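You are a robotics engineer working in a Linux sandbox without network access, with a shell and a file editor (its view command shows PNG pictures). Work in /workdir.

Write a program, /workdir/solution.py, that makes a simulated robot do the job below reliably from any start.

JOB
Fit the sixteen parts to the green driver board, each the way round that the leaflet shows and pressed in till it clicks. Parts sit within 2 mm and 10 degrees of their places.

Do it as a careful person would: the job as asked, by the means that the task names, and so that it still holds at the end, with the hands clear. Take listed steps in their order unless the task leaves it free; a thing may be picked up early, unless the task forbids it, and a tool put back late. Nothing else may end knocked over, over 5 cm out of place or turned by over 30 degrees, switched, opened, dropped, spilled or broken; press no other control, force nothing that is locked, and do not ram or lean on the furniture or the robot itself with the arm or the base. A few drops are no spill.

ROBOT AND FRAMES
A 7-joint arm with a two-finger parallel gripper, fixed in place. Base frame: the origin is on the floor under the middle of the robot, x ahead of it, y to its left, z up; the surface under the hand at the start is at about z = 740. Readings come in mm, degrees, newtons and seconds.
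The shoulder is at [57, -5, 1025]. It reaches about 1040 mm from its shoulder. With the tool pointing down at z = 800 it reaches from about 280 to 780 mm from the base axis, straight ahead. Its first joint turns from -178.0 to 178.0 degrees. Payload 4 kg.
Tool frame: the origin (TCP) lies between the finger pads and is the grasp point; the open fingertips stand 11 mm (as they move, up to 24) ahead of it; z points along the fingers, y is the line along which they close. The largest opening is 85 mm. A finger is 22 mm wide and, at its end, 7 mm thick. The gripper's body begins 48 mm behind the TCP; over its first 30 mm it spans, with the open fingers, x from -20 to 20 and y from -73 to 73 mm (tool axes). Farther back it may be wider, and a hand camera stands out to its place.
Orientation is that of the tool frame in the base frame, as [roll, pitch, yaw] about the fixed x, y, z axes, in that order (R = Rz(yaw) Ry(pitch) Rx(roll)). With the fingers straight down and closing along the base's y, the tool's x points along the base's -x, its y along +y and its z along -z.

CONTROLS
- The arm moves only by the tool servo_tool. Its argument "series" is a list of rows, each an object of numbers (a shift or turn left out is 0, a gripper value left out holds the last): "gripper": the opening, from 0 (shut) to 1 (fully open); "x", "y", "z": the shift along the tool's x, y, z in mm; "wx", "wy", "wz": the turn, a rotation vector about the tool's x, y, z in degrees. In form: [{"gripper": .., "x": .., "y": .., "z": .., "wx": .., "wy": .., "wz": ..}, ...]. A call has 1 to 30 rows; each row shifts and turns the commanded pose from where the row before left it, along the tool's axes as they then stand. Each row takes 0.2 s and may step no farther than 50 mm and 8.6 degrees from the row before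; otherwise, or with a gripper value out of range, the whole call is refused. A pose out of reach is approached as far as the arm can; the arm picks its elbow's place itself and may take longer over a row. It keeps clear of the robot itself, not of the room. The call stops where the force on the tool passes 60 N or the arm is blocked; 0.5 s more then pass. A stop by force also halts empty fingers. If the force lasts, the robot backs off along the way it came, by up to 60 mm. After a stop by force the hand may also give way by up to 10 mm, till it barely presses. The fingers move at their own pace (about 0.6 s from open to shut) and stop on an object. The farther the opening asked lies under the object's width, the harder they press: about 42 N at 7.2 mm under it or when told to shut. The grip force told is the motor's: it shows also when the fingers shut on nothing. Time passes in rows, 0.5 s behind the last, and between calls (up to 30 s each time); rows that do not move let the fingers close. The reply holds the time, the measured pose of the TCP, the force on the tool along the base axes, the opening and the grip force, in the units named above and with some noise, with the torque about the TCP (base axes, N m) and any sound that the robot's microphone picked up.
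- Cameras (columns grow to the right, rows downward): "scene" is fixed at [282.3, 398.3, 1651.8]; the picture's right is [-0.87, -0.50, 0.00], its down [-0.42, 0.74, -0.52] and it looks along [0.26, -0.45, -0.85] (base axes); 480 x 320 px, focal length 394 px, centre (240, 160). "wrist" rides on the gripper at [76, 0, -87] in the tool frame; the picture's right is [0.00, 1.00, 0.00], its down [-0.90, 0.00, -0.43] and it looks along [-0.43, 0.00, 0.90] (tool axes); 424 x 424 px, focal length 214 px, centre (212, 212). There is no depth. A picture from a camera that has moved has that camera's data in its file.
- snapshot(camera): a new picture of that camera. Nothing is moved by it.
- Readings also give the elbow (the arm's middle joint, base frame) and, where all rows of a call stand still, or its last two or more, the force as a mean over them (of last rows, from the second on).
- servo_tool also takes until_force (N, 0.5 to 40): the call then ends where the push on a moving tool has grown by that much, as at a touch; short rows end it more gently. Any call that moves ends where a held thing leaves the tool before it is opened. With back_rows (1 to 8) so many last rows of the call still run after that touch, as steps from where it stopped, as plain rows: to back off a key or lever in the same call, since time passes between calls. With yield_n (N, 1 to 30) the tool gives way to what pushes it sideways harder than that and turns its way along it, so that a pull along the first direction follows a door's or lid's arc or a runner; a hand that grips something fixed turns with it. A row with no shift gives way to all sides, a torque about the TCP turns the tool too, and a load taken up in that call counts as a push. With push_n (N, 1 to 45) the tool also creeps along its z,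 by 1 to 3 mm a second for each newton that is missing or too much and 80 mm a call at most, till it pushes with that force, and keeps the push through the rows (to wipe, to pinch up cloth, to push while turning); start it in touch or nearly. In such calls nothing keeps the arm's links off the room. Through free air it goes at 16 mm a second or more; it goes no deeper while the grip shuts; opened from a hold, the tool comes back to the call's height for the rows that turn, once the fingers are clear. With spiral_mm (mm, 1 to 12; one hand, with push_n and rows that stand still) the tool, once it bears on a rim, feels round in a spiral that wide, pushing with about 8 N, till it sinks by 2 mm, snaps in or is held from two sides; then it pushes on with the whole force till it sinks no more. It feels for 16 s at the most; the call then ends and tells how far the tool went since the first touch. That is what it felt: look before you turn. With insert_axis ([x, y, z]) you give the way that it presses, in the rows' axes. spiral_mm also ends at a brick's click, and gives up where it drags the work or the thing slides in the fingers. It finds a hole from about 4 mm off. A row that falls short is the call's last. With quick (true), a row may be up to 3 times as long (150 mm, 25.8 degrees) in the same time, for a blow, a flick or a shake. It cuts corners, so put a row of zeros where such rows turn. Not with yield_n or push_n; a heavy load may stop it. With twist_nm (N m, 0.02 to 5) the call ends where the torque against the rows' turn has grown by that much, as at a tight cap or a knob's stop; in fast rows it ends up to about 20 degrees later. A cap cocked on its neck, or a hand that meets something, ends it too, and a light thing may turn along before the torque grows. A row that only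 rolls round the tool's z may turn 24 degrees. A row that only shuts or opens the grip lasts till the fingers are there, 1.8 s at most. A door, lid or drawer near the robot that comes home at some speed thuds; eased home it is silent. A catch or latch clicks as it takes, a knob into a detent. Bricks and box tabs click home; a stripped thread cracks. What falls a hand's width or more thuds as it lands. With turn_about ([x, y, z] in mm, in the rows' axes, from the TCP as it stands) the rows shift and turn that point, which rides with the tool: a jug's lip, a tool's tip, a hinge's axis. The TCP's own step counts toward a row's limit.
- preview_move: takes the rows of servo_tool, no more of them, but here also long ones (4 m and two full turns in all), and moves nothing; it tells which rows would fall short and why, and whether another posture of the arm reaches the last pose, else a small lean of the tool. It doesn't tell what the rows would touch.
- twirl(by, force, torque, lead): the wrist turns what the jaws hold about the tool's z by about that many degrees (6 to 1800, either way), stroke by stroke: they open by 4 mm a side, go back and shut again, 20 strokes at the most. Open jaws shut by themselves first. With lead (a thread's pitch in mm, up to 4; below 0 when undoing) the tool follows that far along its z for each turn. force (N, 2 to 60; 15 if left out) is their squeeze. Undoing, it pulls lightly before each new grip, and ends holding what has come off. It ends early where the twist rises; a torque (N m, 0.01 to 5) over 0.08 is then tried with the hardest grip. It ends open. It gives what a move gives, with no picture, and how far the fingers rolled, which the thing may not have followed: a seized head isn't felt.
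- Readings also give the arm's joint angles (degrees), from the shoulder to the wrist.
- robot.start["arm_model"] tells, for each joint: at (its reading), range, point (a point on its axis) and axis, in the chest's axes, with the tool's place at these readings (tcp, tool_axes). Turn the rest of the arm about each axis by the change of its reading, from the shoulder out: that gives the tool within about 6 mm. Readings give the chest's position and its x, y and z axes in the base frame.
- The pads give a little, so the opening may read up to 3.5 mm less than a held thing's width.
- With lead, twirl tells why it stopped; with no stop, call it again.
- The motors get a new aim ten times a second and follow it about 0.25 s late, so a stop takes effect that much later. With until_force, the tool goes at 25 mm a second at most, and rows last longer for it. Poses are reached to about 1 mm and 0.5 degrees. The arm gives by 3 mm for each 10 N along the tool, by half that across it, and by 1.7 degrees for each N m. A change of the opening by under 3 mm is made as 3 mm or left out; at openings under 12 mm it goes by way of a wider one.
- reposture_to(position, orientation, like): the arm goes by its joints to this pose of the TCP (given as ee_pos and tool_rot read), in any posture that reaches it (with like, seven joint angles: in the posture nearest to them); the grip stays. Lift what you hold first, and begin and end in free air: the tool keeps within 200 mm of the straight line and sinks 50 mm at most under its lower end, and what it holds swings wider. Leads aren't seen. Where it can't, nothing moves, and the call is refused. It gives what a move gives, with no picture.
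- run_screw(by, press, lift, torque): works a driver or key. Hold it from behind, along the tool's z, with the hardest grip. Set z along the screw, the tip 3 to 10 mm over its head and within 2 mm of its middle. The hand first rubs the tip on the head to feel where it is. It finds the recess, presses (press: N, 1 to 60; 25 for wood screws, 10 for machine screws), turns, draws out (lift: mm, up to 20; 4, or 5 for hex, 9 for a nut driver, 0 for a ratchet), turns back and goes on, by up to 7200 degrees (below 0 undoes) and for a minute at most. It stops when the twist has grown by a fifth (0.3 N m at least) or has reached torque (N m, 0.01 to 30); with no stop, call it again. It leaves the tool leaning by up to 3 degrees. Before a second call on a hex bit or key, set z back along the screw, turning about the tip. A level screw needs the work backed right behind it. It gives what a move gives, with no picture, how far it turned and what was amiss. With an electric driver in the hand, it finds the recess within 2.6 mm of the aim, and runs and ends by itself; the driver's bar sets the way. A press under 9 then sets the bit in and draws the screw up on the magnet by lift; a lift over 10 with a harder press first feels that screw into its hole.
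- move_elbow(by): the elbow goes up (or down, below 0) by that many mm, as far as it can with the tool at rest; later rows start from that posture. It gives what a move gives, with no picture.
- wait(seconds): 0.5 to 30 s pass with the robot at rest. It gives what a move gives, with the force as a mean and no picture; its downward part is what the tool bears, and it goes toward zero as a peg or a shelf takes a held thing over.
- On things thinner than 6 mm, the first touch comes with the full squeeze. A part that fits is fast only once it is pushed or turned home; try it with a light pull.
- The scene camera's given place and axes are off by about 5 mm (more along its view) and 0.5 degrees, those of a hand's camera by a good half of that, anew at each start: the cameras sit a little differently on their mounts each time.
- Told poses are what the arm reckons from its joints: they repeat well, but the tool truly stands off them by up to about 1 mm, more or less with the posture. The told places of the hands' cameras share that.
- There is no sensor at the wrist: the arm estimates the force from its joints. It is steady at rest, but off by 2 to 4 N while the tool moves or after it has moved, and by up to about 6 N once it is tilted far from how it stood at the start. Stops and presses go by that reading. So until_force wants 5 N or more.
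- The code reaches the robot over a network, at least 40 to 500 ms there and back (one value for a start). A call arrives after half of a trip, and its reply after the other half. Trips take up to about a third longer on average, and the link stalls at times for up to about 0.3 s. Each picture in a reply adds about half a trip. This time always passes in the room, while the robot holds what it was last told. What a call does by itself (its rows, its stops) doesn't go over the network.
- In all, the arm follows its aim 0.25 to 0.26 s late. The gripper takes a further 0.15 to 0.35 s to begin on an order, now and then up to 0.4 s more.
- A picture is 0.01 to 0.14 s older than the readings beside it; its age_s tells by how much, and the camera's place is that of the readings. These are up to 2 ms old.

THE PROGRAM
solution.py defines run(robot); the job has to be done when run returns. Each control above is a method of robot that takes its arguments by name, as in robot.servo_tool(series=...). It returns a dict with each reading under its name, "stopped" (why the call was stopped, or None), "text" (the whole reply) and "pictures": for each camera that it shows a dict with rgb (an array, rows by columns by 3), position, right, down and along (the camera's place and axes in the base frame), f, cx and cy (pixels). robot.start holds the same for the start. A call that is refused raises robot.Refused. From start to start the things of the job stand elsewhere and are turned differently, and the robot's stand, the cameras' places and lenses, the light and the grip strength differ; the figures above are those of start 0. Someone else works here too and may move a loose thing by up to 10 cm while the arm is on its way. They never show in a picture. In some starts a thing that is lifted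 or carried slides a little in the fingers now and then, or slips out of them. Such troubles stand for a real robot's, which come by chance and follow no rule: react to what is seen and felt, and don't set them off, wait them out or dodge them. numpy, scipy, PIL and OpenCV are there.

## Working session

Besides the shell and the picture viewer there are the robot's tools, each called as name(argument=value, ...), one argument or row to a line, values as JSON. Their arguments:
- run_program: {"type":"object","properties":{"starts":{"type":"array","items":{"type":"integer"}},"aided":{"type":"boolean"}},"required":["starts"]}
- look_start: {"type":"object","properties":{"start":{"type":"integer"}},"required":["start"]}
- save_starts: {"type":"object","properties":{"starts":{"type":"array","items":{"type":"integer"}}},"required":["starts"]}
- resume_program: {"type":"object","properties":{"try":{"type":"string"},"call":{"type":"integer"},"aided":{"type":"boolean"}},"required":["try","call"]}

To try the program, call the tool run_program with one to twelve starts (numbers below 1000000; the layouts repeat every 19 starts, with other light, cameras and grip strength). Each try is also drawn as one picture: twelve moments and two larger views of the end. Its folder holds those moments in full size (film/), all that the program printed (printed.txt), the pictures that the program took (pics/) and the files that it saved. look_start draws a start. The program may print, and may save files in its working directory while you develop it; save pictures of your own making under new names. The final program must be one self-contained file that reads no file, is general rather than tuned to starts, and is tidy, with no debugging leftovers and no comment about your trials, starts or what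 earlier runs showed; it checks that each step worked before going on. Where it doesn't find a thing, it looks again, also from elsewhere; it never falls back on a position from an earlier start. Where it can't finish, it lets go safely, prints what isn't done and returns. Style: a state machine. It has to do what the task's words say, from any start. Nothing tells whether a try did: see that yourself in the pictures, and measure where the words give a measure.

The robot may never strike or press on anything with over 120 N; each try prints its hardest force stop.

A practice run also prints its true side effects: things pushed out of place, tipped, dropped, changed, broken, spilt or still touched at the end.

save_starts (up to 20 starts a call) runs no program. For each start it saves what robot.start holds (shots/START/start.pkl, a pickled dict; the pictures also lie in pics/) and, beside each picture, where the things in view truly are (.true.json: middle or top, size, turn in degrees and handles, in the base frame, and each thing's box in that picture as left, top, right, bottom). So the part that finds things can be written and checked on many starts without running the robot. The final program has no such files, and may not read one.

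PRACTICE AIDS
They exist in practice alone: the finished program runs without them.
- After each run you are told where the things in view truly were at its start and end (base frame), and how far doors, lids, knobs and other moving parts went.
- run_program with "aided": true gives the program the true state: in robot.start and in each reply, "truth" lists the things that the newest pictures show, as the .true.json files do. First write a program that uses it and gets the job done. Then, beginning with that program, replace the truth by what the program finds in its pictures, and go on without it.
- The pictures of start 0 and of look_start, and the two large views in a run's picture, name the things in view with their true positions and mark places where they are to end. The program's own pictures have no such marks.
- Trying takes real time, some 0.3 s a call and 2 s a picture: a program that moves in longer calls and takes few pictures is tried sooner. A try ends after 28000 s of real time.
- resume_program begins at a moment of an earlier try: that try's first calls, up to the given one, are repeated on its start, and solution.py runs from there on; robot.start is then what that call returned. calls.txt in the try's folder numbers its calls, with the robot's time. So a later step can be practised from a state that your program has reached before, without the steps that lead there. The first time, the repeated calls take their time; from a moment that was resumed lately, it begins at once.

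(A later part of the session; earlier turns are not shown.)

run_program(
  starts=[108,109,110,111,112,113,114,115],
  aided=false,
)

```text
start 108: the program ran to its end; ended at 1818 s after 1153 calls; force stops 0; side effects: none; picture: runs/037_start108/film.png
truly, at the start (base frame, mm): driver board middle [579.0, -82.0, 760.0], turned -16.0 degrees; controller module middle [771.0, 114.0, 756.0], turned 62.0 degrees; pulse timer chip middle [668.0, 307.0, 756.0], turned -62.0 degrees; power module middle [762.0, -30.0, 759.0], turned 33.0 degrees; capacitor middle [642.0, -405.0, 755.0], turned 157.0 degrees; motor driver middle [707.0, 109.0, 759.0], turned -51.0 degrees; terminal plug middle [746.0, 282.0, 765.0], turned -115.0 degrees; motor driver middle [526.0, 52.0, 759.0], turned 178.0 degrees; terminal plug middle [606.0, 333.0, 750.0], turned 88.0 degrees; motor driver middle [510.0, 287.0, 759.0], turned -77.0 degrees; terminal plug middle [603.0, 312.0, 755.0], turned 172.0 degrees; motor driver middle [551.0, 350.0, 747.0], turned 56.0 degrees; terminal plug middle [581.0, 225.0, 765.0], turned -19.0 degrees; relay middle [794.0, -255.0, 765.0], turned -54.0 degrees; red fuse middle [598.0, -385.0, 751.0], turned 113.0 degrees; relay middle [708.0, -303.0, 771.0], turned 112.0 degrees
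truly, at the end (base frame, mm): driver board middle [579.0, -82.0, 760.0], turned -15.0 degrees; controller module middle [511.0, -18.0, 772.0], turned -15.0 degrees; pulse timer chip middle [566.0, -33.0, 771.0], turned -15.0 degrees; power module middle [622.0, -47.0, 777.0], turned -15.0 degrees; capacitor middle [672.0, -59.0, 782.0], turned -12.0 degrees; motor driver middle [490.0, -68.0, 775.0], turned -15.0 degrees; terminal plug middle [594.0, -142.0, 776.0], turned -15.0 degrees; motor driver middle [528.0, -79.0, 775.0], turned -14.0 degrees; terminal plug middle [555.0, -132.0, 775.0], turned -14.0 degrees; motor driver middle [567.0, -89.0, 776.0], turned -15.0 degrees; terminal plug middle [517.0, -122.0, 775.0], turned -14.0 degrees; motor driver middle [606.0, -99.0, 776.0], turned -15.0 degrees; terminal plug middle [478.0, -112.0, 774.0], turned -15.0 degrees; relay middle [643.0, -155.0, 782.0], turned 165.0 degrees; red fuse middle [646.0, -85.0, 776.0], turned 165.0 degrees; relay middle [652.0, -120.0, 782.0], turned -15.0 degrees
The controller has left the fingers.
All sixteen parts are fitted.

start 109: the program ran to its end; ended at 2148 s after 1098 calls; force stops 0; side effects: none; picture: runs/037_start109/film.png
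truly, at the start (base frame, mm): driver board middle [579.0, 99.0, 759.0], turned -169.0 degrees; controller module middle [781.0, 151.0, 756.0], turned -169.0 degrees; pulse timer chip middle [814.0, 430.0, 760.0], turned -47.0 degrees; power module middle [770.0, 29.0, 759.0], turned 4.0 degrees; capacitor middle [787.0, -199.0, 763.0], turned 75.0 degrees; motor driver middle [690.0, 258.0, 756.0], turned -116.0 degrees; terminal plug middle [660.0, 283.0, 765.0], turned -167.0 degrees; motor driver middle [728.0, 494.0, 747.0], turned -109.0 degrees; terminal plug middle [573.0, 420.0, 759.0], turned -128.0 degrees; motor driver middle [540.0, 301.0, 750.0], turned 171.0 degrees; terminal plug middle [657.0, 316.0, 765.0], turned 97.0 degrees; motor driver middle [594.0, 292.0, 765.0], turned -122.0 degrees; terminal plug middle [612.0, 338.0, 765.0], turned -15.0 degrees; relay middle [824.0, 102.0, 765.0], turned 84.0 degrees; red fuse middle [707.0, -166.0, 757.0], turned -89.0 degrees; relay middle [666.0, -52.0, 771.0], turned 105.0 degrees
truly, at the end (base frame, mm): driver board middle [580.0, 98.0, 759.0], turned -168.0 degrees; controller module middle [670.0, 72.0, 774.0], turned -168.0 degrees; pulse timer chip middle [614.0, 60.0, 772.0], turned -168.0 degrees; power module middle [557.0, 48.0, 775.0], turned -169.0 degrees; capacitor middle [506.0, 36.0, 779.0], turned -174.0 degrees; motor driver middle [626.0, 118.0, 776.0], turned -169.0 degrees; terminal plug middle [656.0, 170.0, 776.0], turned -168.0 degrees; motor driver middle [548.0, 102.0, 775.0], turned -168.0 degrees; terminal plug middle [539.0, 146.0, 774.0], turned -168.0 degrees; motor driver middle [587.0, 110.0, 776.0], turned -168.0 degrees; terminal plug middle [617.0, 162.0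, 776.0], turned -168.0 degrees; motor driver middle [665.0, 126.0, 777.0], turned -168.0 degrees; terminal plug middle [578.0, 154.0, 775.0], turned -169.0 degrees; relay middle [490.0, 135.0, 780.0], turned 11.0 degrees; red fuse middle [517.0, 71.0, 773.0], turned 12.0 degrees; relay middle [497.0, 100.0, 780.0], turned 12.0 degrees
All sixteen parts are fitted.

start 110: the program ran to its end; ended at 1708 s after 1024 calls; force stops 0; side effects: none; picture: runs/037_start110/film.png
truly, at the start (base frame, mm): driver board middle [585.0, -22.0, 759.0], turned -178.0 degrees; controller module middle [737.0, 121.0, 761.0], turned 157.0 degrees; pulse timer chip middle [831.0, 294.0, 757.0], turned -170.0 degrees; power module middle [779.0, -9.0, 759.0], turned -4.0 degrees; capacitor middle [707.0, -265.0, 763.0], turned 40.0 degrees; motor driver middle [761.0, 60.0, 759.0], turned -139.0 degrees; terminal plug middle [710.0, 273.0, 765.0], turned -157.0 degrees; motor driver middle [912.0, 222.0, 747.0], turned -97.0 degrees; terminal plug middle [631.0, 343.0, 750.0], turned -90.0 degrees; motor driver middle [673.0, 316.0, 759.0], turned -174.0 degrees; terminal plug middle [678.0, 166.0, 765.0], turned 16.0 degrees; motor driver middle [614.0, 280.0, 765.0], turned 110.0 degrees; terminal plug middle [539.0, 214.0, 750.0], turned 80.0 degrees; relay middle [792.0, -126.0, 765.0], turned 63.0 degrees; red fuse middle [690.0, -355.0, 757.0], turned 169.0 degrees; relay middle [617.0, -134.0, 765.0], turned -39.0 degrees
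truly, at the end (base frame, mm): driver board middle [586.0, -22.0, 759.0], turned -178.0 degrees; controller module middle [670.0, -63.0, 774.0], turned -178.0 degrees; pulse timer chip middle [614.0, -65.0, 771.0], turned -178.0 degrees; power module middle [556.0, -67.0, 776.0], turned -178.0 degrees; capacitor middle [504.0, -70.0, 779.0], turned 177.0 degrees; motor driver middle [675.0, -8.0, 777.0], turned -179.0 degrees; terminal plug middle [594.0, 34.0, 775.0], turned -177.0 degrees; motor driver middle [555.0, -13.0, 775.0], turned -178.0 degrees; terminal plug middle [554.0, 32.0, 774.0], turned -178.0 degrees; motor driver middle [595.0, -11.0, 776.0], turned -178.0 degrees; terminal plug middle [674.0, 37.0, 776.0], turned -178.0 degrees; motor driver middle [635.0, -10.0, 776.0], turned -178.0 degrees; terminal plug middle [634.0, 35.0, 776.0], turned -177.0 degrees; relay middle [504.0, 30.0, 780.0], turned -177.0 degrees; red fuse middle [520.0, -38.0, 773.0], turned 2.0 degrees; relay middle [506.0, -6.0, 780.0], turned 2.0 degrees
All sixteen parts are fitted.

start 111: the program ran to its end; ended at 1947 s after 1043 calls; force stops 0; side effects: none; picture: runs/037_start111/film.png
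truly, at the start (base frame, mm): driver board middle [525.0, 12.0, 759.0], turned 150.0 degrees; controller module middle [711.0, 122.0, 756.0], turned 29.0 degrees; pulse timer chip middle [708.0, 269.0, 760.0], turned 11.0 degrees; power module middle [769.0, -129.0, 762.0], turned 28.0 degrees; capacitor middle [627.0, -164.0, 763.0], turned -155.0 degrees; motor driver middle [793.0, -82.0, 759.0], turned -104.0 degrees; terminal plug middle [647.0, 236.0, 765.0], turned -73.0 degrees; motor driver middle [640.0, 333.0, 765.0], turned 38.0 degrees; terminal plug middle [624.0, 383.0, 750.0], turned -57.0 degrees; motor driver middle [474.0, 288.0, 747.0], turned -173.0 degrees; terminal plug middle [601.0, 406.0, 746.0], turned 152.0 degrees; motor driver middle [531.0, 316.0, 759.0], turned -145.0 degrees; terminal plug middle [554.0, 214.0, 765.0], turned 121.0 degrees; relay middle [722.0, -71.0, 765.0], turned 43.0 degrees; red fuse middle [614.0, -318.0, 754.0], turned -122.0 degrees; relay middle [547.0, -279.0, 765.0], turned 66.0 degrees
truly, at the end (base frame, mm): driver board middle [526.0, 12.0, 759.0], turned 150.0 degrees; controller module middle [575.0, -67.0, 774.0], turned 150.0 degrees; pulse timer chip middle [526.0, -39.0, 772.0], turned 150.0 degrees; power module middle [476.0, -10.0, 774.0], turned 151.0 degrees; capacitor middle [430.0, 14.0, 778.0], turned 149.0 degrees; motor driver middle [574.0, -4.0, 777.0], turned 149.0 degrees; terminal plug middle [596.0, 35.0, 777.0], turned 150.0 degrees; motor driver middle [504.0, 36.0, 775.0], turned 152.0 degrees; terminal plug middle [561.0, 55.0, 776.0], turned 151.0 degrees; motor driver middle [608.0, -24.0, 778.0], turned 150.0 degrees; terminal plug middle [527.0, 75.0, 775.0],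 turned 150.0 degrees; motor driver middle [539.0, 16.0, 776.0], turned 149.0 degrees; terminal plug middle [631.0, 15.0, 777.0], turned 150.0 degrees; relay middle [464.0, 68.0, 780.0], turned -30.0 degrees; red fuse middle [461.0, 33.0, 773.0], turned 150.0 degrees; relay middle [483.0, 99.0, 780.0], turned 151.0 degrees
All sixteen parts are fitted.

start 112: the program ran to its end; ended at 2545 s after 1759 calls; force stops 0; side effects: none; picture: runs/037_start112/film.png
truly, at the start (base frame, mm): driver board middle [566.0, 36.0, 759.0], turned 0.0 degrees; controller module middle [820.0, 218.0, 756.0], turned 11.0 degrees; pulse timer chip middle [820.0, 374.0, 760.0], turned -149.0 degrees; power module middle [741.0, 224.0, 759.0], turned 110.0 degrees; capacitor middle [573.0, -230.0, 757.0], turned 94.0 degrees; motor driver middle [798.0, 114.0, 759.0], turned 18.0 degrees; terminal plug middle [644.0, 235.0, 759.0], turned 110.0 degrees; motor driver middle [583.0, 223.0, 759.0], turned 169.0 degrees; terminal plug middle [594.0, 417.0, 765.0], turned 15.0 degrees; motor driver middle [632.0, 390.0, 765.0], turned 15.0 degrees; terminal plug middle [664.0, 395.0, 765.0], turned -22.0 degrees; motor driver middle [528.0, 379.0, 750.0], turned 62.0 degrees; terminal plug middle [599.0, 337.0, 765.0], turned -98.0 degrees; relay middle [822.0, -25.0, 765.0], turned -102.0 degrees; red fuse middle [664.0, -199.0, 757.0], turned -59.0 degrees; relay middle [644.0, 157.0, 765.0], turned -97.0 degrees
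truly, at the end (base frame, mm): driver board middle [565.0, 37.0, 759.0], turned 0.0 degrees; controller module middle [483.0, 81.0, 771.0], turned 0.0 degrees; pulse timer chip middle [464.0, 276.0, 745.0], turned 90.0 degrees; power module middle [597.0, 81.0, 776.0], turned 0.0 degrees; capacitor middle [649.0, 82.0, 781.0], turned 5.0 degrees; motor driver middle [515.0, 27.0, 774.0], turned 0.0 degrees; terminal plug middle [475.0, -18.0, 773.0], turned 0.0 degrees; motor driver middle [475.0, 27.0, 774.0], turned 0.0 degrees; terminal plug middle [594.0, -18.0, 775.0], turned 0.0 degrees; motor driver middle [595.0, 27.0, 776.0], turned 0.0 degrees; terminal plug middle [555.0, -18.0, 775.0], turned 1.0 degrees; motor driver middle [555.0, 27.0, 775.0], turned -1.0 degrees; terminal plug middle [515.0, -18.0, 774.0], turned 0.0 degrees; relay middle [645.0, -18.0, 782.0], turned -179.0 degrees; red fuse middle [631.0, 51.0, 775.0], turned 180.0 degrees; relay middle [645.0, 18.0, 782.0], turned 0.0 degrees
Not fitted: chip.

start 113: the program ran to its end; ended at 1706 s after 1017 calls; force stops 0; side effects: none; picture: runs/037_start113/film.png
truly, at the start (base frame, mm): driver board middle [505.0, 141.0, 759.0], turned -176.0 degrees; controller module middle [753.0, 216.0, 756.0], turned 164.0 degrees; pulse timer chip middle [521.0, 321.0, 754.0], turned 10.0 degrees; power module middle [782.0, -12.0, 762.0], turned -47.0 degrees; capacitor middle [789.0, -117.0, 757.0], turned -144.0 degrees; motor driver middle [697.0, 101.0, 759.0], turned -49.0 degrees; terminal plug middle [577.0, 259.0, 759.0], turned -17.0 degrees; motor driver middle [786.0, 499.0, 759.0], turned -22.0 degrees; terminal plug middle [581.0, 474.0, 765.0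], turned -111.0 degrees; motor driver middle [609.0, 419.0, 765.0], turned 47.0 degrees; terminal plug middle [609.0, 533.0, 750.0], turned -46.0 degrees; motor driver middle [515.0, 367.0, 759.0], turned 40.0 degrees; terminal plug middle [507.0, 435.0, 759.0], turned -140.0 degrees; relay middle [713.0, 279.0, 765.0], turned -60.0 degrees; red fuse middle [644.0, -41.0, 757.0], turned 99.0 degrees; relay middle [726.0, -67.0, 771.0], turned 72.0 degrees
truly, at the end (base frame, mm): driver board middle [505.0, 140.0, 759.0], turned -176.0 degrees; controller module middle [590.0, 102.0, 777.0], turned -177.0 degrees; pulse timer chip middle [533.0, 98.0, 771.0], turned -176.0 degrees; power module middle [475.0, 94.0, 773.0], turned -176.0 degrees; capacitor middle [422.0, 89.0, 775.0], turned -179.0 degrees; motor driver middle [593.0, 156.0, 780.0], turned -177.0 degrees; terminal plug middle [590.0, 201.0, 779.0], turned -177.0 degrees; motor driver middle [473.0, 148.0, 773.0], turned -176.0 degrees; terminal plug middle [511.0, 196.0, 775.0], turned -175.0 degrees; motor driver middle [513.0, 151.0, 776.0], turned -176.0 degrees; terminal plug middle [471.0, 193.0, 772.0], turned -177.0 degrees; motor driver middle [553.0, 154.0, 778.0], turned -176.0 degrees; terminal plug middle [550.0, 198.0, 777.0], turned -176.0 degrees; relay middle [423.0, 153.0, 776.0], turned -177.0 degrees; red fuse middle [439.0, 122.0, 770.0], turned 2.0 degrees; relay middle [421.0, 189.0, 776.0], turned 4.0 degrees
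All sixteen parts are fitted.

start 114: the program ran to its end; ended at 1857 s after 1028 calls; force stops 0; side effects: none; picture: runs/037_start114/film.png
truly, at the start (base frame, mm): driver board middle [514.0, -128.0, 761.0], turned 59.0 degrees; controller module middle [762.0, -160.0, 756.0], turned -137.0 degrees; pulse timer chip middle [693.0, 250.0, 760.0], turned -136.0 degrees; power module middle [694.0, -102.0, 759.0], turned -63.0 degrees; capacitor middle [550.0, -338.0, 757.0], turned 56.0 degrees; motor driver middle [742.0, 79.0, 759.0], turned 28.0 degrees; terminal plug middle [532.0, 130.0, 757.0], turned 172.0 degrees; motor driver middle [623.0, 54.0, 759.0], turned 152.0 degrees; terminal plug middle [610.0, 298.0, 759.0], turned 2.0 degrees; motor driver middle [591.0, 223.0, 765.0], turned -25.0 degrees; motor driver middle [474.0, 161.0, 750.0], turned 163.0 degrees; terminal plug middle [534.0, 215.0, 759.0], turned 146.0 degrees; relay middle [798.0, -55.0, 765.0], turned -114.0 degrees; red fuse middle [672.0, -397.0, 747.0], turned 96.0 degrees; relay middle [794.0, -369.0, 765.0], turned 150.0 degrees; yellow fuse middle [715.0, -365.0, 756.0], turned 59.0 degrees
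truly, at the end (base frame, mm): driver board middle [515.0, -129.0, 761.0], turned 59.0 degrees; controller module middle [435.0, -177.0, 774.0], turned 59.0 degrees; pulse timer chip middle [464.0, -128.0, 773.0], turned 59.0 degrees; power module middle [494.0, -79.0, 777.0], turned 59.0 degrees; capacitor middle [519.0, -33.0, 782.0], turned 58.0 degrees; motor driver middle [519.0, -142.0, 777.0], turned 59.0 degrees; terminal plug middle [516.0, -234.0, 776.0], turned 59.0 degrees; motor driver middle [477.0, -211.0, 777.0], turned 59.0 degrees; terminal plug middle [557.0, -165.0, 776.0], turned 59.0 degrees; motor driver middle [539.0, -108.0, 777.0], turned 60.0 degrees; terminal plug middle [578.0, -131.0, 776.0], turned 59.0 degrees; motor driver middle [498.0, -177.0, 777.0], turned 59.0 degrees; terminal plug middle [536.0, -200.0, 776.0], turned 59.0 degrees; relay middle [572.0, -69.0, 783.0], turned 59.0 degrees; red fuse middle [537.0, -65.0, 776.0], turned -121.0 degrees; relay middle [603.0, -87.0, 783.0], turned 59.0 degrees
All sixteen parts are fitted.

start 115: the program ran to its end; ended at 5609 s after 3650 calls; force stops 0; side effects: db capacitor on the floor; picture: runs/037_start115/film.png
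truly, at the start (base frame, mm): driver board middle [586.0, 146.0, 761.0], turned 100.0 degrees; controller module middle [756.0, 77.0, 756.0], turned 86.0 degrees; pulse timer chip middle [798.0, 392.0, 754.0], turned 56.0 degrees; power module middle [714.0, -23.0, 765.0], turned 88.0 degrees; capacitor middle [683.0, -79.0, 763.0], turned 26.0 degrees; motor driver middle [802.0, 225.0, 759.0], turned -34.0 degrees; terminal plug middle [572.0, 328.0, 765.0], turned 38.0 degrees; motor driver middle [686.0, 510.0, 759.0], turned -18.0 degrees; terminal plug middle [627.0, 363.0, 765.0], turned -122.0 degrees; motor driver middle [553.0, 460.0, 765.0], turned -90.0 degrees; terminal plug middle [520.0, 489.0, 759.0], turned -103.0 degrees; motor driver middle [626.0, 526.0, 750.0], turned -106.0 degrees; terminal plug middle [514.0, 419.0, 759.0], turned 117.0 degrees; relay middle [748.0, 149.0, 765.0], turned 105.0 degrees; red fuse middle [565.0, -172.0, 751.0], turned 139.0 degrees; relay middle [530.0, -143.0, 765.0], turned 129.0 degrees
truly, at the end (base frame, mm): driver board middle [542.0, 197.0, 764.0], turned 110.0 degrees; controller module middle [528.0, 103.0, 775.0], turned 110.0 degrees; pulse timer chip middle [509.0, 157.0, 774.0], turned 110.0 degrees; power module middle [489.0, 211.0, 780.0], turned 111.0 degrees; motor driver middle [582.0, 115.0, 778.0], turned 110.0 degrees; terminal plug middle [624.0, 130.0, 778.0], turned 110.0 degrees; motor driver middle [568.0, 153.0, 779.0], turned 110.0 degrees; terminal plug middle [610.0, 168.0, 779.0], turned 110.0 degrees; motor driver middle [541.0, 228.0, 781.0], turned 109.0 degrees; terminal plug middle [583.0, 243.0, 781.0], turned 112.0 degrees; motor driver middle [554.0, 190.0,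 780.0], turned 110.0 degrees; terminal plug middle [596.0, 206.0, 780.0], turned 109.0 degrees; relay middle [532.0, 276.0, 789.0], turned 110.0 degrees; red fuse middle [506.0, 254.0, 780.0], turned 110.0 degrees; relay middle [565.0, 290.0, 788.0], turned -70.0 degrees; yellow fuse middle [496.0, 280.0, 781.0], turned -71.0 degrees
Not fitted: capacitor.
```

View /workdir/runs/037_start112/film.png

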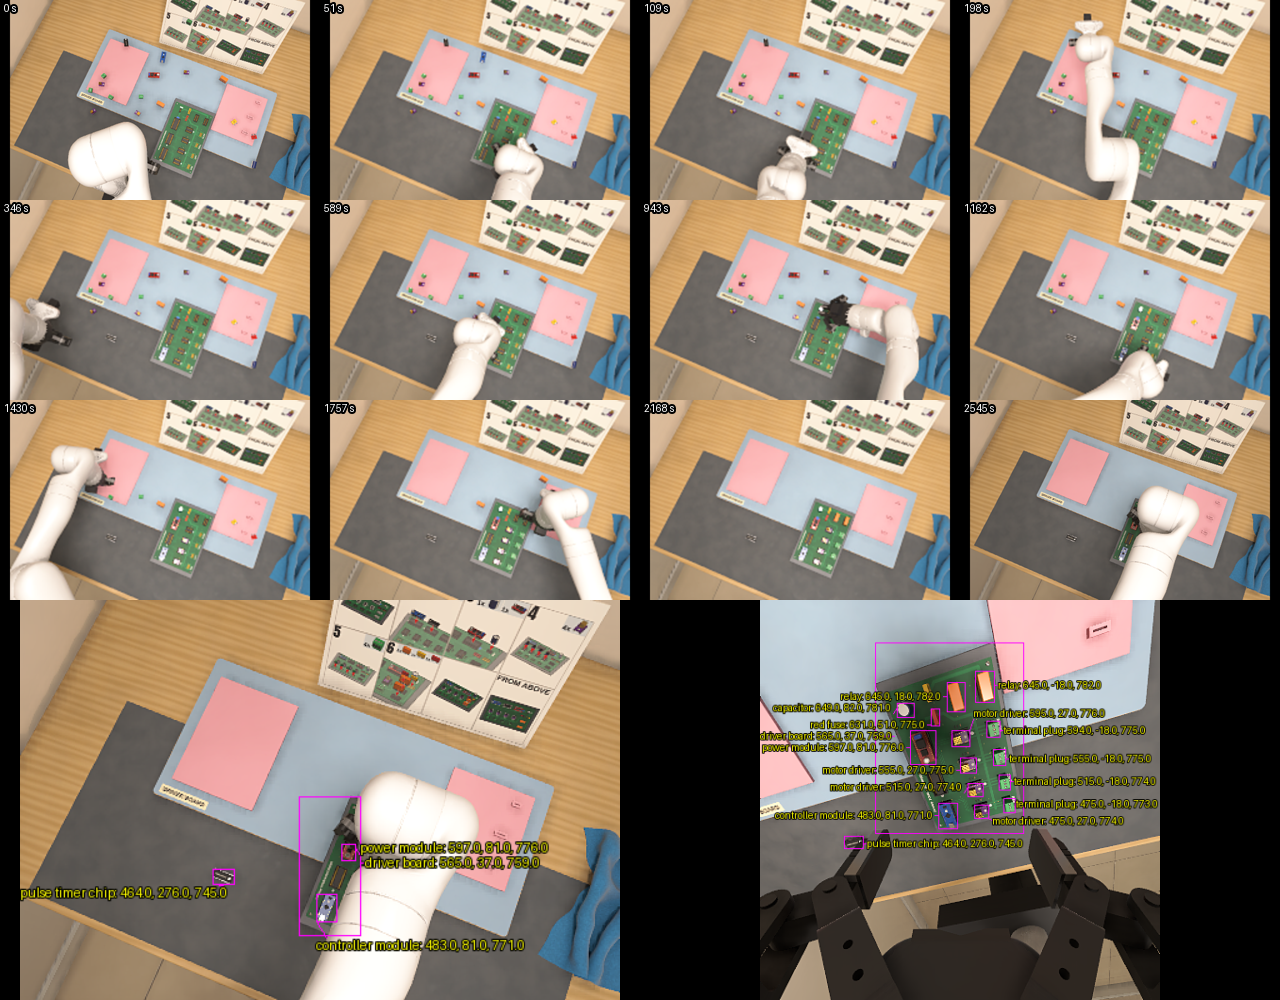

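View /workdir/runs/037_start115/film.png

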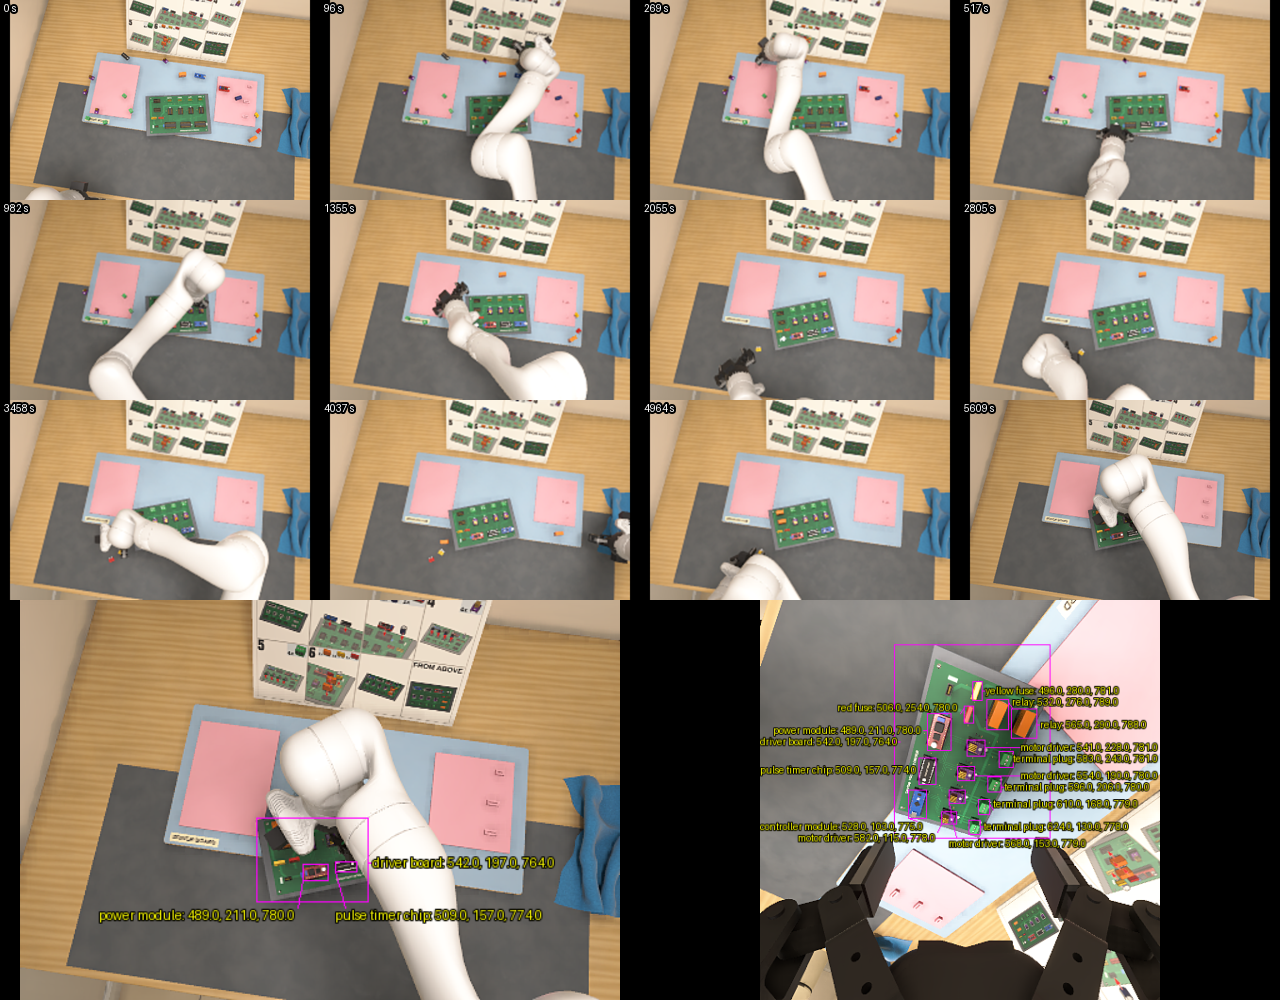

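```bash
cd /workdir; cat dev/u1.py; cat dev/u2.py; ls runs/037_start112 | head; ls runs/037_start112/pics | wc -l; ls runs/037_start115/pics | wc -l; head -30 runs/037_start112/calls.txt
```

```text
import glob,json,sys,numpy as np
d='runs/'+sys.argv[1];a,b=int(sys.argv[2]),int(sys.argv[3])
fs=sorted(glob.glob(d+'/pics/*_wrist.json'),key=lambda f:int(f.split('/')[-1].split('_')[0]))
out=[]
for f in fs:
    n=int(f.split('/')[-1].split('_')[0])
    if a<=n<=b:
        j=json.load(open(f));p=np.array(j['position']);al=np.array(j['along']);t=p+al*(750-p[2])/al[2]
        out.append('%d:(%d,%d,%d)>(%d,%d)'%(n,*p,*t[:2]))
print(' '.join(out))
import sys;exec(open('dev/lib.py').read())
d='runs/'+sys.argv[1];ims=[]
for n in sys.argv[2:]:
    im=cv2.imread(f'{d}/pics/{int(n):03d}_wrist.png')[...,::-1]
    ims.append(text((255*(im/255.)**.7).astype('u1'),n))
sheet(ims,4,'u2',380)
calls.txt
film
film.png
pics
printed.txt
solution.py
1088
2060
1 0.1 s preview_move
2 6.3 s servo_tool
3 6.4 s snapshot
4 6.5 s preview_move
5 9.7 s servo_tool
6 9.8 s snapshot
7 10.0 s preview_move
8 13.2 s servo_tool
9 13.3 s snapshot
10 13.4 s preview_move
11 16.6 s servo_tool
12 16.7 s snapshot
13 16.9 s preview_move
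14 19.3 s servo_tool
15 19.4 s snapshot
16 19.5 s snapshot
17 19.7 s preview_move
18 22.9 s servo_tool
19 23.0 s snapshot
20 23.1 s snapshot
21 23.3 s preview_move
22 26.5 s servo_tool
23 26.6 s snapshot
24 26.7 s snapshot
25 26.9 s preview_move
26 29.6 s servo_tool
27 29.7 s snapshot
28 29.9 s snapshot
29 30.0 s preview_move
30 32.6 s servo_tool
```

```bash
cd /workdir; python3 dev/u1.py 037_start112 20 150
```

```text
22:(650,100,1000)>(604,100) 23:(650,100,1000)>(604,100) 27:(649,-159,1000)>(603,-158) 28:(649,-159,1000)>(603,-158) 31:(649,-380,1001)>(603,-379) 32:(649,-380,1001)>(603,-379) 36:(770,-259,1000)>(768,-259) 37:(770,-259,999)>(768,-259) 40:(770,-29,999)>(767,-29) 44:(769,200,1000)>(767,200) 45:(769,200,1000)>(767,200) 48:(769,430,1000)>(767,430) 49:(769,430,1000)>(767,430) 53:(573,92,912)>(496,107) 57:(540,-41,912)>(477,4) 58:(540,-41,912)>(477,4) 63:(457,87,875)>(725,163) 67:(670,25,912)>(637,95) 70:(694,25,912)>(661,94) 74:(786,185,855)>(958,302) 78:(741,241,827)>(920,288) 83:(761,158,825)>(936,204) 88:(869,229,898)>(841,224) 89:(869,229,898)>(841,224) 98:(869,229,916)>(839,224) 99:(869,229,916)>(839,224) 115:(530,81,934)>(499,81) 117:(531,80,908)>(504,81) 118:(531,80,908)>(504,81) 135:(522,78,923)>(503,81) 146:(779,372,915)>(759,376) 149:(788,313,845)>(946,444)
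```

```bash
cd /workdir; cat src/g_parts.py
```

```text
# --------------------------------------------------------------------------- finding the parts

TONE_LOW, TONE_STEP, TONE_BINS = np.float32([2.6, -1.4, -1.8]), np.float32([0.1, 0.05, 0.05]), (32, 64, 64)
RANDOM = np.random.default_rng(0)

# The regions that a view falls into, and the colours that each can have.
ON_TABLE, IN_ROOM, ON_TRAY, ON_FOAM, ON_BASE, ON_PCB, ON_LABEL = range(7)
PCB, MAT, WOOD, CLOTH = (64, 124, 82), (98, 98, 98), (200, 160, 108), (45, 120, 175)
REGION_COLOURS = [[MAT, WOOD], [MAT, WOOD, CLOTH], [(160, 176, 188)], [(230, 168, 172)], [(95, 96, 100), COLOURS["black"]],
                  [PCB, *(COLOURS[name] for name in ("white", "metal", "grey", "black", "gold"))],
                  [(200, 190, 160), (120, 114, 98), (70, 68, 62)]]
# Clusters of deviations from the board's green in brightness, paleness and hue: its tracks and shadows, and a plug's top and sides.
PCB_CLUSTERS = [(0.52, (0, 0, 0), (0.04, 0.035, 0.013)), (0.13, (0.11, -0.075, 0.01), (0.07, 0.06, 0.015)),
                (0.27, (-0.08, 0, 0), (0.12, 0.085, 0.024))]
PLUG_CLUSTERS = [(0.6, (0.25, -0.07, -0.095), (0.22, 0.11, 0.035)), (0.3, (-0.42, -0.23, -0.135), (0.3, 0.14, 0.04))]


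def tone_bins(tone):
    cell = np.clip(((tone - TONE_LOW) / TONE_STEP).astype("i4"), 0, np.subtract(TONE_BINS, 1))
    return (cell[..., 0] * TONE_BINS[1] + cell[..., 1]) * TONE_BINS[2] + cell[..., 2]


def tone_counts(bins, sigma):
    counts = np.bincount(bins.ravel(), minlength=math.prod(TONE_BINS)).astype("f4")
    return ndimage.gaussian_filter(counts.reshape(TONE_BINS), sigma, truncate=3).ravel()


@functools.cache
def tone_spread(colour):
    """How often a colour shows in each tone: under shade, glare, colour cast and blur with its neighbours."""
    rng, count = np.random.default_rng(0), 60000
    lit = colour * np.exp(rng.normal(-0.03, 0.3, (count, 1)) + rng.normal(0, 0.045, (count, 3)))
    glare = rng.uniform(0, 1, (count, 1)) * rng.choice([20, 130, 220], (count, 1), p=[0.67, 0.25, 0.08])
    rgb = (lit ** 2.2 + glare ** 2.2) ** (1 / 2.2)
    share = rng.uniform(0, 0.4, (count, 1)) * (rng.random((count, 1)) < 0.25)
    rgb += share * (rng.uniform(20, 200, (count, 1)) * np.exp(rng.normal(0, 0.15, (count, 3))) - rgb)
    return tone_counts(tone_bins(tones(np.clip(rgb + rng.normal(0, 2, (count, 3)), 0, 255))), (0.8, 1.2, 1.2)) / count


def plain_areas(view, pixels):
    """The pixels of smooth areas that are larger than any part."""
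    tone = blur(tones(view.rgb), 1)
    slope = sum(cv2.Sobel(tone, cv2.CV_32F, dx, dy, ksize=1, scale=0.5) ** 2 for dx, dy in ((1, 0), (0, 1))).sum(2)
    smooth = slope < max(0.03 ** 2, 5 * np.median(slope))
    _, labels = cv2.connectedComponents(cv2.erode(smooth.astype("u1"), np.ones((3, 3), "u1")), connectivity=4)
    depth = (view.camera.t[2] - TRAY) / np.maximum(-view.rays(pixels)[..., 2], 0.3)
    areas = np.bincount(labels.ravel(), ((depth / view.f) ** 2).ravel())
    return grow((labels > 0) & (areas > 1800)[labels], 1)


def surroundings(tone, region, plain):
    """For each pixel: the tone of the nearest plain ground, how far that can be trusted, and how much brighter than usual it shows."""
    core = ~grow(~plain, 3) & np.isin(region, (ON_TABLE, ON_TRAY, ON_FOAM))
    if not core.any():
        return tone, 0, 0
    distance, nearest = ndimage.distance_transform_edt(~core, return_indices=True)
    local = (blur(tone * core[..., None], 4) / (blur(core.astype("f4"), 4)[..., None] + 1e-6))[tuple(nearest)]
    trust = np.clip(2 - distance / 30, 0, 1).astype("f4") * (region == region[tuple(nearest)])
    wooden = (region == ON_TABLE) & (local[..., 1] - local[..., 2] > 0.36)
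    usual = np.where(wooden, tones(WOOD)[0], tones([colours[0] for colours in REGION_COLOURS])[region, 0])
    return local, trust, trust * np.clip(local[..., 0] - usual, -0.5, 0.7)


def board_tone(view, bare):
    """For each pixel, the tone that the board's green has around it, from the pixels where it is expected to be bare."""
    size = int(35 * view.f / max(view.camera.t[2] - BOARD_TOP, 70)) | 1
    bare = (bare & is_green(tones(blur(view.rgb, 0.8)) - (0, 0.08, 0.06)))[..., None].astype("f4")
    sums = np.dstack([view.rgb * bare, bare])
    sums = cv2.blur(sums, (size, size)) + 0.01 * cv2.blur(sums, (3 * size, 3 * size)) + np.float32([*PCB, 1]) * 1e-4
    return tones(cv2.medianBlur(np.where(bare, view.rgb, sums[..., :3] / sums[..., 3:]).clip(0, 255).astype("u1"), size))


def density(deviation, clusters):
    """How often, for each bin of tones, these deviations from the board's green occur in a mixture of clusters."""
    deviation = deviation - np.float32(0.42 * Z) * deviation[..., 1:2]
    return sum(share * TONE_STEP.prod() / (15.75 * math.prod(spread))
               * np.exp(-(((deviation - np.float32(mean)) / np.float32(spread)) ** 2).sum(-1) / 2) for share, mean, spread in clusters)


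class Evidence:
    """For each pixel of a view and each material, the log odds that it shows that material rather than what should be there.

    The odds are kept as levels of one byte.
    """

    ZERO, SCALE = 128, 50

    def __init__(self, view, ground, board, bodies):
        self.view, whole = view, (0, 0, *view.size)
        tone = tones(view.rgb)
        bins = tone_bins(tone)
        pixels = np.dstack(np.meshgrid(*(np.arange(n) + 0.5 for n in view.size)))
        region = np.where(ground.is_open(view.on_level(pixels, TABLE + 5)) & (view.rays(pixels)[..., 2] < 0), ON_TABLE, IN_ROOM)
        for shape, pose, numbers in ((TRAY_SHAPE, ground.tray, (ON_TRAY, ON_FOAM)), (LABEL_SHAPE, ground.tray, (ON_LABEL, ON_LABEL)),
                                     (BOARD_SHAPE, board, (ON_BASE, ON_PCB))):
            label = shape.draw(view, pose, whole)[0]
            region = np.where(label < 0, region, np.where(label < FACES, *numbers))
        known, nearest = np.full(bins.shape, -1), np.full(bins.shape, np.inf, "f4")
        for shape, pose in bodies:
            if window := shape.window(view, pose, 1):
                crop = np.s_[window[1]:window[3], window[0]:window[2]]
                label, depth = shape.draw(view, pose, window)
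                known[crop] = np.where(depth < nearest[crop], shape.material[label], known[crop])
                nearest[crop] = np.minimum(nearest[crop], depth)
        self.blind, self.hidden_from = grow(np.isfinite(view.fingers), 2), (nearest + 2).astype("f2")
        plain, on_board = plain_areas(view, pixels) & ~self.blind, np.isin(region, (ON_BASE, ON_PCB))
        pcb = board_tone(view, (region == ON_PCB) & ~grow(known >= 0, 2) & ~self.blind)

        expected = 0
        for number, colours in enumerate(REGION_COLOURS):
            spread = np.mean([tone_spread(colour) for colour in colours], 0)
            chosen = bins[(region == number) & ~self.blind & (known < 0) & (plain | (number in (IN_ROOM, ON_BASE)))]
            if len(chosen) > 200 and number != ON_PCB:
                spread = 0.1 * spread + 0.9 * (tone_counts(chosen, (1.2, 0.8, 0.8)) + 1500 * spread) / (len(chosen) + 1500)
            spread = 0.15 * spread[bins] + density(tone - pcb, PCB_CLUSTERS) if number == ON_PCB else spread[bins]
            expected = expected + blur((region == number).astype("f4"), 2) * spread
        local, trust, gain = surroundings(tone, region, plain)
        deviation = (tone - local) / np.float32([0.11, 0.05, 0.05])
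        expected = expected + 0.7 * trust * (0.058 * np.exp(-(deviation ** 2).sum(2) / 2) - expected)

        light, green = pcb[..., 0] - tones(PCB)[0], MATERIALS.index("green")
        lit, shaded = (tone_bins(tone - np.multiply.outer(by, X.astype("f4")))
                       for by in (np.where(on_board, light + 0.45, gain), on_board * (light - 0.2)))
        likely = np.array([0.6 * tone_spread(colour)[lit] + 0.4 * tone_spread(colour)[shaded] for colour in COLOURS.values()])
        likely[green, on_board] = 0.3 * likely[green, on_board] + 0.7 * density((tone - pcb)[on_board], PLUG_CLUSTERS)
        for number in np.unique(known[known >= 0]):
            expected = np.maximum(expected, likely[number] * grow(known == number, 1))
        anything = likely.mean(0) + 1e-9
        odds = np.log((0.87 * likely + (0.03 * anything + 0.1 * expected)) / (0.9 * expected + 0.1 * anything))

        # A colour that the board's sockets and base share with a part does not speak against that part.
        likely[green] = 0
        odds[:, on_board] = np.maximum(odds[:, on_board], np.minimum(np.log(likely[:, on_board] / 5e-5 + 0.01), 0))
        odds = np.minimum(odds, np.where(plain & ~on_board, np.float32(0), np.float32(2.3)))
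        odds[:, self.blind] = 0
        odds[:, [0, -1]] = odds[:, :, [0, -1]] = 0
        self.levels, self.softened = (odds * self.SCALE + (self.ZERO + 0.5)).astype("u1"), {}

    def soft(self, sigma):
        if sigma not in self.softened:
            self.softened[sigma] = np.array([blur(levels, sigma) for levels in self.levels])
        return self.softened[sigma]

    @classmethod
    def odds(cls, levels):
        return (levels - np.float32(cls.ZERO)) / cls.SCALE


def sphere(count):
    z, bearing = 1 - (2 * np.arange(count) + 1) / count, np.arange(count) * math.pi * (3 - math.sqrt(5))
    return np.c_[np.sqrt(1 - z * z) * np.cos(bearing), np.sqrt(1 - z * z) * np.sin(bearing), z]


SIGHT_LINES, SKIN_POINTS = sphere(200), 360


@functools.cache
def skin(kind):
    """For each line of sight: points on the part's visible surface, their materials and the area that they cover."""
    shape, points, materials, areas = SHAPES[kind], [], [], []
    for line in SIGHT_LINES:
        lens = Lens(Pose(swing(Z, -line), shape.middle + 300 * line), 300 * 28 / shape.radius, (56, 56))
        label, depth = shape.draw(lens, Pose(), (0, 0, 56, 56))
        rows, columns = np.nonzero(label >= 0)
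        chosen = (np.arange(SKIN_POINTS) * 0.618034 % 1 * len(rows)).astype(int)
        areas.append(len(rows) * (shape.radius / 28) ** 2)
        rows, columns = rows[chosen], columns[chosen]
        points.append(lens.camera.t + lens.rays(np.c_[columns, rows] + 0.5) * depth[rows, columns, None] - shape.middle)
        materials.append(shape.material[label[rows, columns]])
    return np.array(points, "f4").transpose(0, 2, 1), np.array(materials, "i4"), np.array(areas)


def support(kind, evidences, axes, middles, sigma, count):
    """The log odds, times mm^2 and as a mean over the views, for the part with these axes and middles."""
    points, materials, areas = skin(kind)
    totals = []
    for evidence in evidences:
        view = evidence.view
        line = (np.einsum("nij,ni->nj", axes, view.camera.t - middles) @ SIGHT_LINES.T).argmax(1)
        q = (view.camera.R.T @ axes).astype("f4") @ points[line, :, :count]
        q += ((middles - view.camera.t) @ view.camera.R).astype("f4")[..., None]
        scale = np.float32(view.f) / np.maximum(q[:, 2], 1)
        u, v = (np.clip((q[:, i] * scale + np.float32(view.centre[i])).astype("i4"), 0, view.size[i] - 1) for i in (0, 1))
        pixels = v * view.size[0] + u
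        levels = evidence.soft(sigma).take(materials[line, :count] * evidence.blind.size + pixels)
        levels[q[:, 2] > evidence.hidden_from.take(pixels)] = evidence.ZERO
        totals.append(evidence.odds(levels.mean(1)) * areas[line])
    return np.average(np.sort(totals, 0), 0, [0.4] + [1] * (len(totals) - 1))


@functools.cache
def rests(kind):
    """The directions, in the part's frame, that can point down while it rests on a level ground."""
    shape, downs = SHAPES[kind], []
    for plane in sorted(shape.hull.equations, key=lambda e: -(e[:3] @ shape.middle + e[3])):
        foot = shape.middle - (plane[:3] @ shape.middle + plane[3]) * plane[:3]
        if (shape.hull.equations @ np.append(foot, 1)).max() < 0.6 and all(angle_between(plane[:3], d) > 30 for d in downs):
            downs.append(plane[:3])
    return np.array(downs)


CUBE_TURNS = Rotation.create_group("O").as_matrix()
BARREL_TURNS = [turn(roll * Z) @ flip for roll in range(0, 360, 30) for flip in (np.eye(3), turn(180 * X))]

# The stages of a climb: poses kept, step in mm and in degrees, blur of the evidence, points on the part.
ROUGH_CLIMB = ((200, 4, 6, 2.5, 40), (50, 3, 9, 2.5, 55), (24, 2, 8, 1.2, 89), (12, 1.2, 5, 1.2, 89))
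FINE_CLIMB = ((99, 1.2, 4, 1.2, 89), (28, 0.8, 4, 0.6, 144), (20, 0.4, 2, 0.6, 144))


def strain(kind, axes, middles, relief):
    """The share of their support that poses lose by floating, sinking in or not resting on a face."""
    if relief is None:
        return np.zeros(len(axes))
    shape = SHAPES[kind]
    tips = (shape.tips - shape.middle) @ axes.transpose(0, 2, 1) + middles[:, None]
    floor = relief.under(tips)
    level = np.ptp(floor, axis=1) < 1
    gap = np.abs((tips[..., 2] - floor).min(1))
    lean = np.degrees(np.arccos(np.minimum(-axes[:, 2] @ rests(kind).T, 1).max(1)))
    if kind == "capacitor":
        lean = np.minimum(lean, np.degrees(np.arcsin(np.minimum(np.abs(axes[:, 2, 2]), 1))))
    cores = middles + axes @ (weight_middle(kind) - shape.middle)
    buried = np.clip(relief.under(cores) - cores[:, 2], 0, 6)
    floating = np.where(level, 0.02, 0.008) * np.clip(gap - 0.7, 0, 5)
    return floating + np.where(level, 0.008, 0.001) * np.clip(lean - 1, 0, 15) + 0.25 * buried


def climb(kind, evidences, relief, axes, middles, stages):
    """Random hill climbing on many poses at once. Gives the distinct ones, the best first, with their scores."""
    for parents, shift, angle, sigma, count in stages:
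        axes, middles = axes[:parents], middles[:parents]
        for _ in range(2):
            children = 5 + 150 // len(axes)
            noise = RANDOM.normal(size=(len(axes), children, 6)) * (np.arange(children) > 0)[:, None]
            noise[:, ::2, 2:5] *= 0.2
            turns = Rotation.from_rotvec(noise[..., 3:].reshape(-1, 3) * angle, degrees=True).as_matrix()
            tried_axes = turns @ np.repeat(axes, children, 0)
            tried_middles = (middles[:, None] + noise[..., :3] * shift).reshape(-1, 3)
            scores = support(kind, evidences, tried_axes, tried_middles, sigma, count)
            scores -= np.maximum(scores, skin(kind)[2].mean()) * strain(kind, tried_axes, tried_middles, relief)
            best = scores.reshape(-1, children).argmax(1) + children * np.arange(len(axes))
            best = best[np.argsort(-scores[best])]
            axes, middles, scores = tried_axes[best], tried_middles[best], scores[best]
        likeness = np.max([np.einsum("aij,bij->ab", axes, axes @ twin) for twin in twins(kind)], 0)
        alike = np.triu(likeness > 1 + 2 * math.cos(math.radians(14)), 1).any(0)
        axes, middles, scores = axes[~alike], middles[~alike], scores[~alike]
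    return axes, middles, scores


def settled(kind, axes, middles, relief):
    """The middles at which parts with these axes touch the relief."""
    tips = (SHAPES[kind].tips - SHAPES[kind].middle) @ axes.transpose(0, 2, 1) + middles[:, None]
    return middles - np.clip(relief.clearance(tips), -30, 30)[:, None] * Z


def search(kind, evidences, place, relief):
    """Likely axes and middles of this kind of part near a place, the best first, with their scores."""
    axes = np.array([turn(yaw * Z) @ swing(down, -Z) for down in rests(kind) for yaw in range(0, 360, 24)])
    middles = settled(kind, axes, np.tile(place, (len(axes), 1)), relief)
    return climb(kind, evidences, relief, axes, middles, ROUGH_CLIMB)


def locate(kind, evidences, earlier, relief, others):
    """Searches around a part's earlier pose, tries the best poses every way round and fits them. Gives sightings, the best first."""
    shape, views = SHAPES[kind], [evidence.view for evidence in evidences]
    axes, middles, _ = search(kind, evidences, earlier @ shape.middle, relief)
    axes, middles = np.vstack([axes, earlier.R[None]]), np.vstack([middles, earlier @ shape.middle])
    turns = BARREL_TURNS if kind == "capacitor" else CUBE_TURNS
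    turned, core = (axes[:2, None] @ turns).reshape(-1, 3, 3), weight_middle(kind)
    places = np.repeat(middles[:2] + axes[:2] @ (core - shape.middle), len(turns), 0) - turned @ (core - shape.middle)
    axes, middles = np.vstack([axes, turned]), np.vstack([middles, (places + settled(kind, turned, places, relief)) / 2])
    axes, middles, scores = climb(kind, evidences, relief, axes, middles, FINE_CLIMB)
    area = skin(kind)[2].mean()
    poses = [Pose(R, t - R @ shape.middle) for R, t, score in zip(axes, middles, scores)
             if score >= scores[0] - 0.2 * max(scores[0], area)]

    def fitted(poses, softs, known=()):
        new = [Sighting(kind, *refine(kind, views, pose, others, softs), evidences, relief) for pose in poses]
        sightings = sorted([*known, *new], key=lambda s: -s.rating)
        return [s for i, s in enumerate(sightings) if not any(s.matches(other) for other in sightings[:i])]

    faint = scores[0] < 0.5 * area
    sightings = fitted([earlier, *poses[:20 if faint else 9]], (2.6, 2, 1.6, 1.1, 0.8)[0 if faint else 2:])
    for _ in range(2):
        best = sightings[0]
        flips = [best.pose @ Pose(turn(180 * axis), core) @ Pose(t=-core) for axis in (X, Y, Z)]
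        sightings = fitted(flips, (1.6, 1.1, 0.8), sightings)
        if sightings[0].matches(best):
            break
    return fitted([s.pose for s in sightings[:3]], (1.4, 1.0, 0.8, 0.7, 0.7))


class Sighting:
    """A part as the pictures show it: its pose, how well that is known and how well it fits."""

    def __init__(self, kind, pose, information, misfit, evidences, relief):
        self.kind, self.pose, self.information, self.misfit = kind, pose, information, misfit
        self.shape, self.middle, self.views = SHAPES[kind], pose @ SHAPES[kind].middle, [e.view for e in evidences]
        self.support = float(support(kind, evidences, pose.R[None], self.middle[None], 0.6, SKIN_POINTS)[0])
        self.scale = max(self.support, skin(kind)[2].mean())
        unrest = strain(kind, pose.R[None], self.middle[None], relief)[0]
        self.rating = self.support + self.scale * (math.log(0.2 / (misfit + 0.03)) / 4 - unrest / 2)

    def stands_out(self):
        """The share of the part's pixels whose colours are rare in its surroundings."""
        shares = [0.0]
        for view in self.views:
            if window := self.shape.window(view, self.pose, 9):
                crop = np.s_[window[1]:window[3], window[0]:window[2]]
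                body, clear = self.shape.draw(view, self.pose, window)[0] >= 0, np.isinf(view.fingers[crop])
                tone = tones(blur(view.rgb[crop], 0.7)) / np.float32([0.14, 0.07, 0.07])
                inner, outer = (tone[mask & clear][::3] for mask in (body, grow(body, 8) & ~grow(body, 3)))
                if min(len(inner), len(outer)) > 10:
                    shares.append(((spatial.distance.cdist(inner, outer) < 1).mean(1) < 0.04).mean())
        return sum(shares) / max(len(shares) - 1, 1)

    def is_real(self):
        misfit, strength = 1 if self.information is None else self.misfit, self.support / skin(self.kind)[2].mean()
        needed = [rarity for most, least, rarity in ((0.25, -0.3, 0.8), (0.3, 0.03, 0.28), (math.inf, 0.1, 0.42))
                  if misfit < most and strength > least]
        return bool(needed) and self.stands_out() > min(needed)

    def overlaps(self, other):
        return any((a.shape.hull.equations @ np.append(a.pose.inv() @ b.middle, 1)).max() < 2
                   for a, b in ((self, other), (other, self)))

    def matches(self, other, angle=14):
        return min(self.pose.angle_to(other.pose @ Pose(twin)) for twin in twins(self.kind)) < angle


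def refine(kind, views, pose, others=(), softs=(1.6, 1.2, 0.9, 0.7, 0.7), prior=None, wary=False):
    """Fits the part's faces to the views. Gives the pose, its information matrix and the misfit.

    prior is a pose and its information matrix, for twists about that pose's origin.
    """
    for soft in softs:
        matrix, vector, misfits = np.diag([0.3] * 3 + [60.0] * 3), np.zeros(6), []
        if prior:
            matrix = matrix + prior[1]
            vector += prior[1] @ twist_to(pose, prior[0])
        for view in views:
            if patch := patch_of(view, SHAPES[kind], pose, others, soft, stiffness=1 + 3 * soft ** 2):
                a, b = patch.equations(wary)
                matrix, vector = matrix + a, vector + b
                misfits.append(patch.misfit)
        pose = pose.nudged(np.linalg.solve(matrix, vector))
    return pose, matrix, float(np.mean(misfits or [9]))


def lead(sightings):
    """By what share the best sighting beats the next one that lies another way round."""
    best = sightings[0]
    return min([(best.rating - s.rating) / best.scale for s in sightings if not s.matches(best, 25)], default=1)


def in_hand(kind, view, hold, others, jarred):
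    """How a part that was gripped at hold sits between the pads now. It may have slid down, or have been jarred by a push."""
    tool, pose = view.tool, view.tool @ hold
    shift, angle = (0.6, 4) if jarred else (0.3, 1.2)
    spread = np.linalg.inv(information(tool @ Pose(t=(0, 0, pad_tip(view.gap) - 4)), pose.t, (shift, 0.3, shift), (1, angle, 1)))
    sliding = np.r_[1.2 * (Z - tool.R[2, 1] * tool.R[:, 1]), 0, 0, 0]
    rolling = lever(pose @ SHAPES[kind].middle, pose.t) @ np.r_[0, 0, 0, pose.R[:, 2]] * 0.15 * (kind == "capacitor")
    prior = (pose, np.linalg.inv(spread + np.outer(sliding, sliding) + np.outer(rolling, rolling)))
    return tool.inv() @ refine(kind, [view], pose, others, (1.6, 1.2, 0.9, 0.7, 0.7, 0.7), prior, wary=True)[0]


@functools.cache
def main_materials(kind):
    shares = np.bincount(skin(kind)[1].ravel()) / skin(kind)[1].size
    return np.nonzero(shares > 0.1)[0]


def showing(evidences, place, count):
    """The nearest views that show this place."""
    found = []
    for evidence in evidences:
        uv, depth = evidence.view.project(place)
        if depth > 40 and ((uv > 8) & (uv + 8 < evidence.view.size)).all() and not evidence.blind[int(uv[1]), int(uv[0])]:
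            found.append((np.linalg.norm(place - evidence.view.camera.t), evidence))
    return [evidence for _, evidence in sorted(found, key=lambda f: f[0])[:count]]


def spot_parts(evidences, wanted, ground, relief, is_new):
    """Rough sightings of the wanted kinds of part (a count for each) that are not yet explained in the views."""
    field = np.dstack([FIELD, relief.under(FIELD) + 6])
    projections = [evidence.view.project(field) for evidence in evidences]
    weights = [sample((~e.blind).astype("f4"), uv) * (depth > 40) * (200 / np.maximum(depth, 150)) ** 3
               for e, (uv, depth) in zip(evidences, projections)]
    options = []
    for kind, count in wanted.items():
        odds = sum(weight * sample(blur(e.odds(e.levels[main_materials(kind)].max(0)), 2.5), uv)
                   for e, (uv, _), weight in zip(evidences, projections, weights))
        odds = np.where(ground.open & (sum(weights) > 0.05), odds / (sum(weights) + 0.05), -9).astype("f4")
        peaks = np.argwhere((odds == cv2.dilate(odds, np.ones((7, 7), "u1"))) & (odds > -0.7))
        for cell in sorted(map(tuple, peaks), key=lambda cell: -odds[cell])[:count + 5]:
            if near := showing(evidences, field[cell], 3):
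                axes, middles, _ = search(kind, near, field[cell], relief)
                options.append(Sighting(kind, Pose(axes[0], middles[0] - axes[0] @ SHAPES[kind].middle), None, 0.17, near, relief))
    found = []
    for option in sorted(options, key=lambda s: -s.support):
        room = sum(s.kind == option.kind for s in found) < wanted[option.kind]
        if room and is_new(option) and not any(map(option.overlaps, found)) and option.is_real():
            found.append(option)
    return found
```

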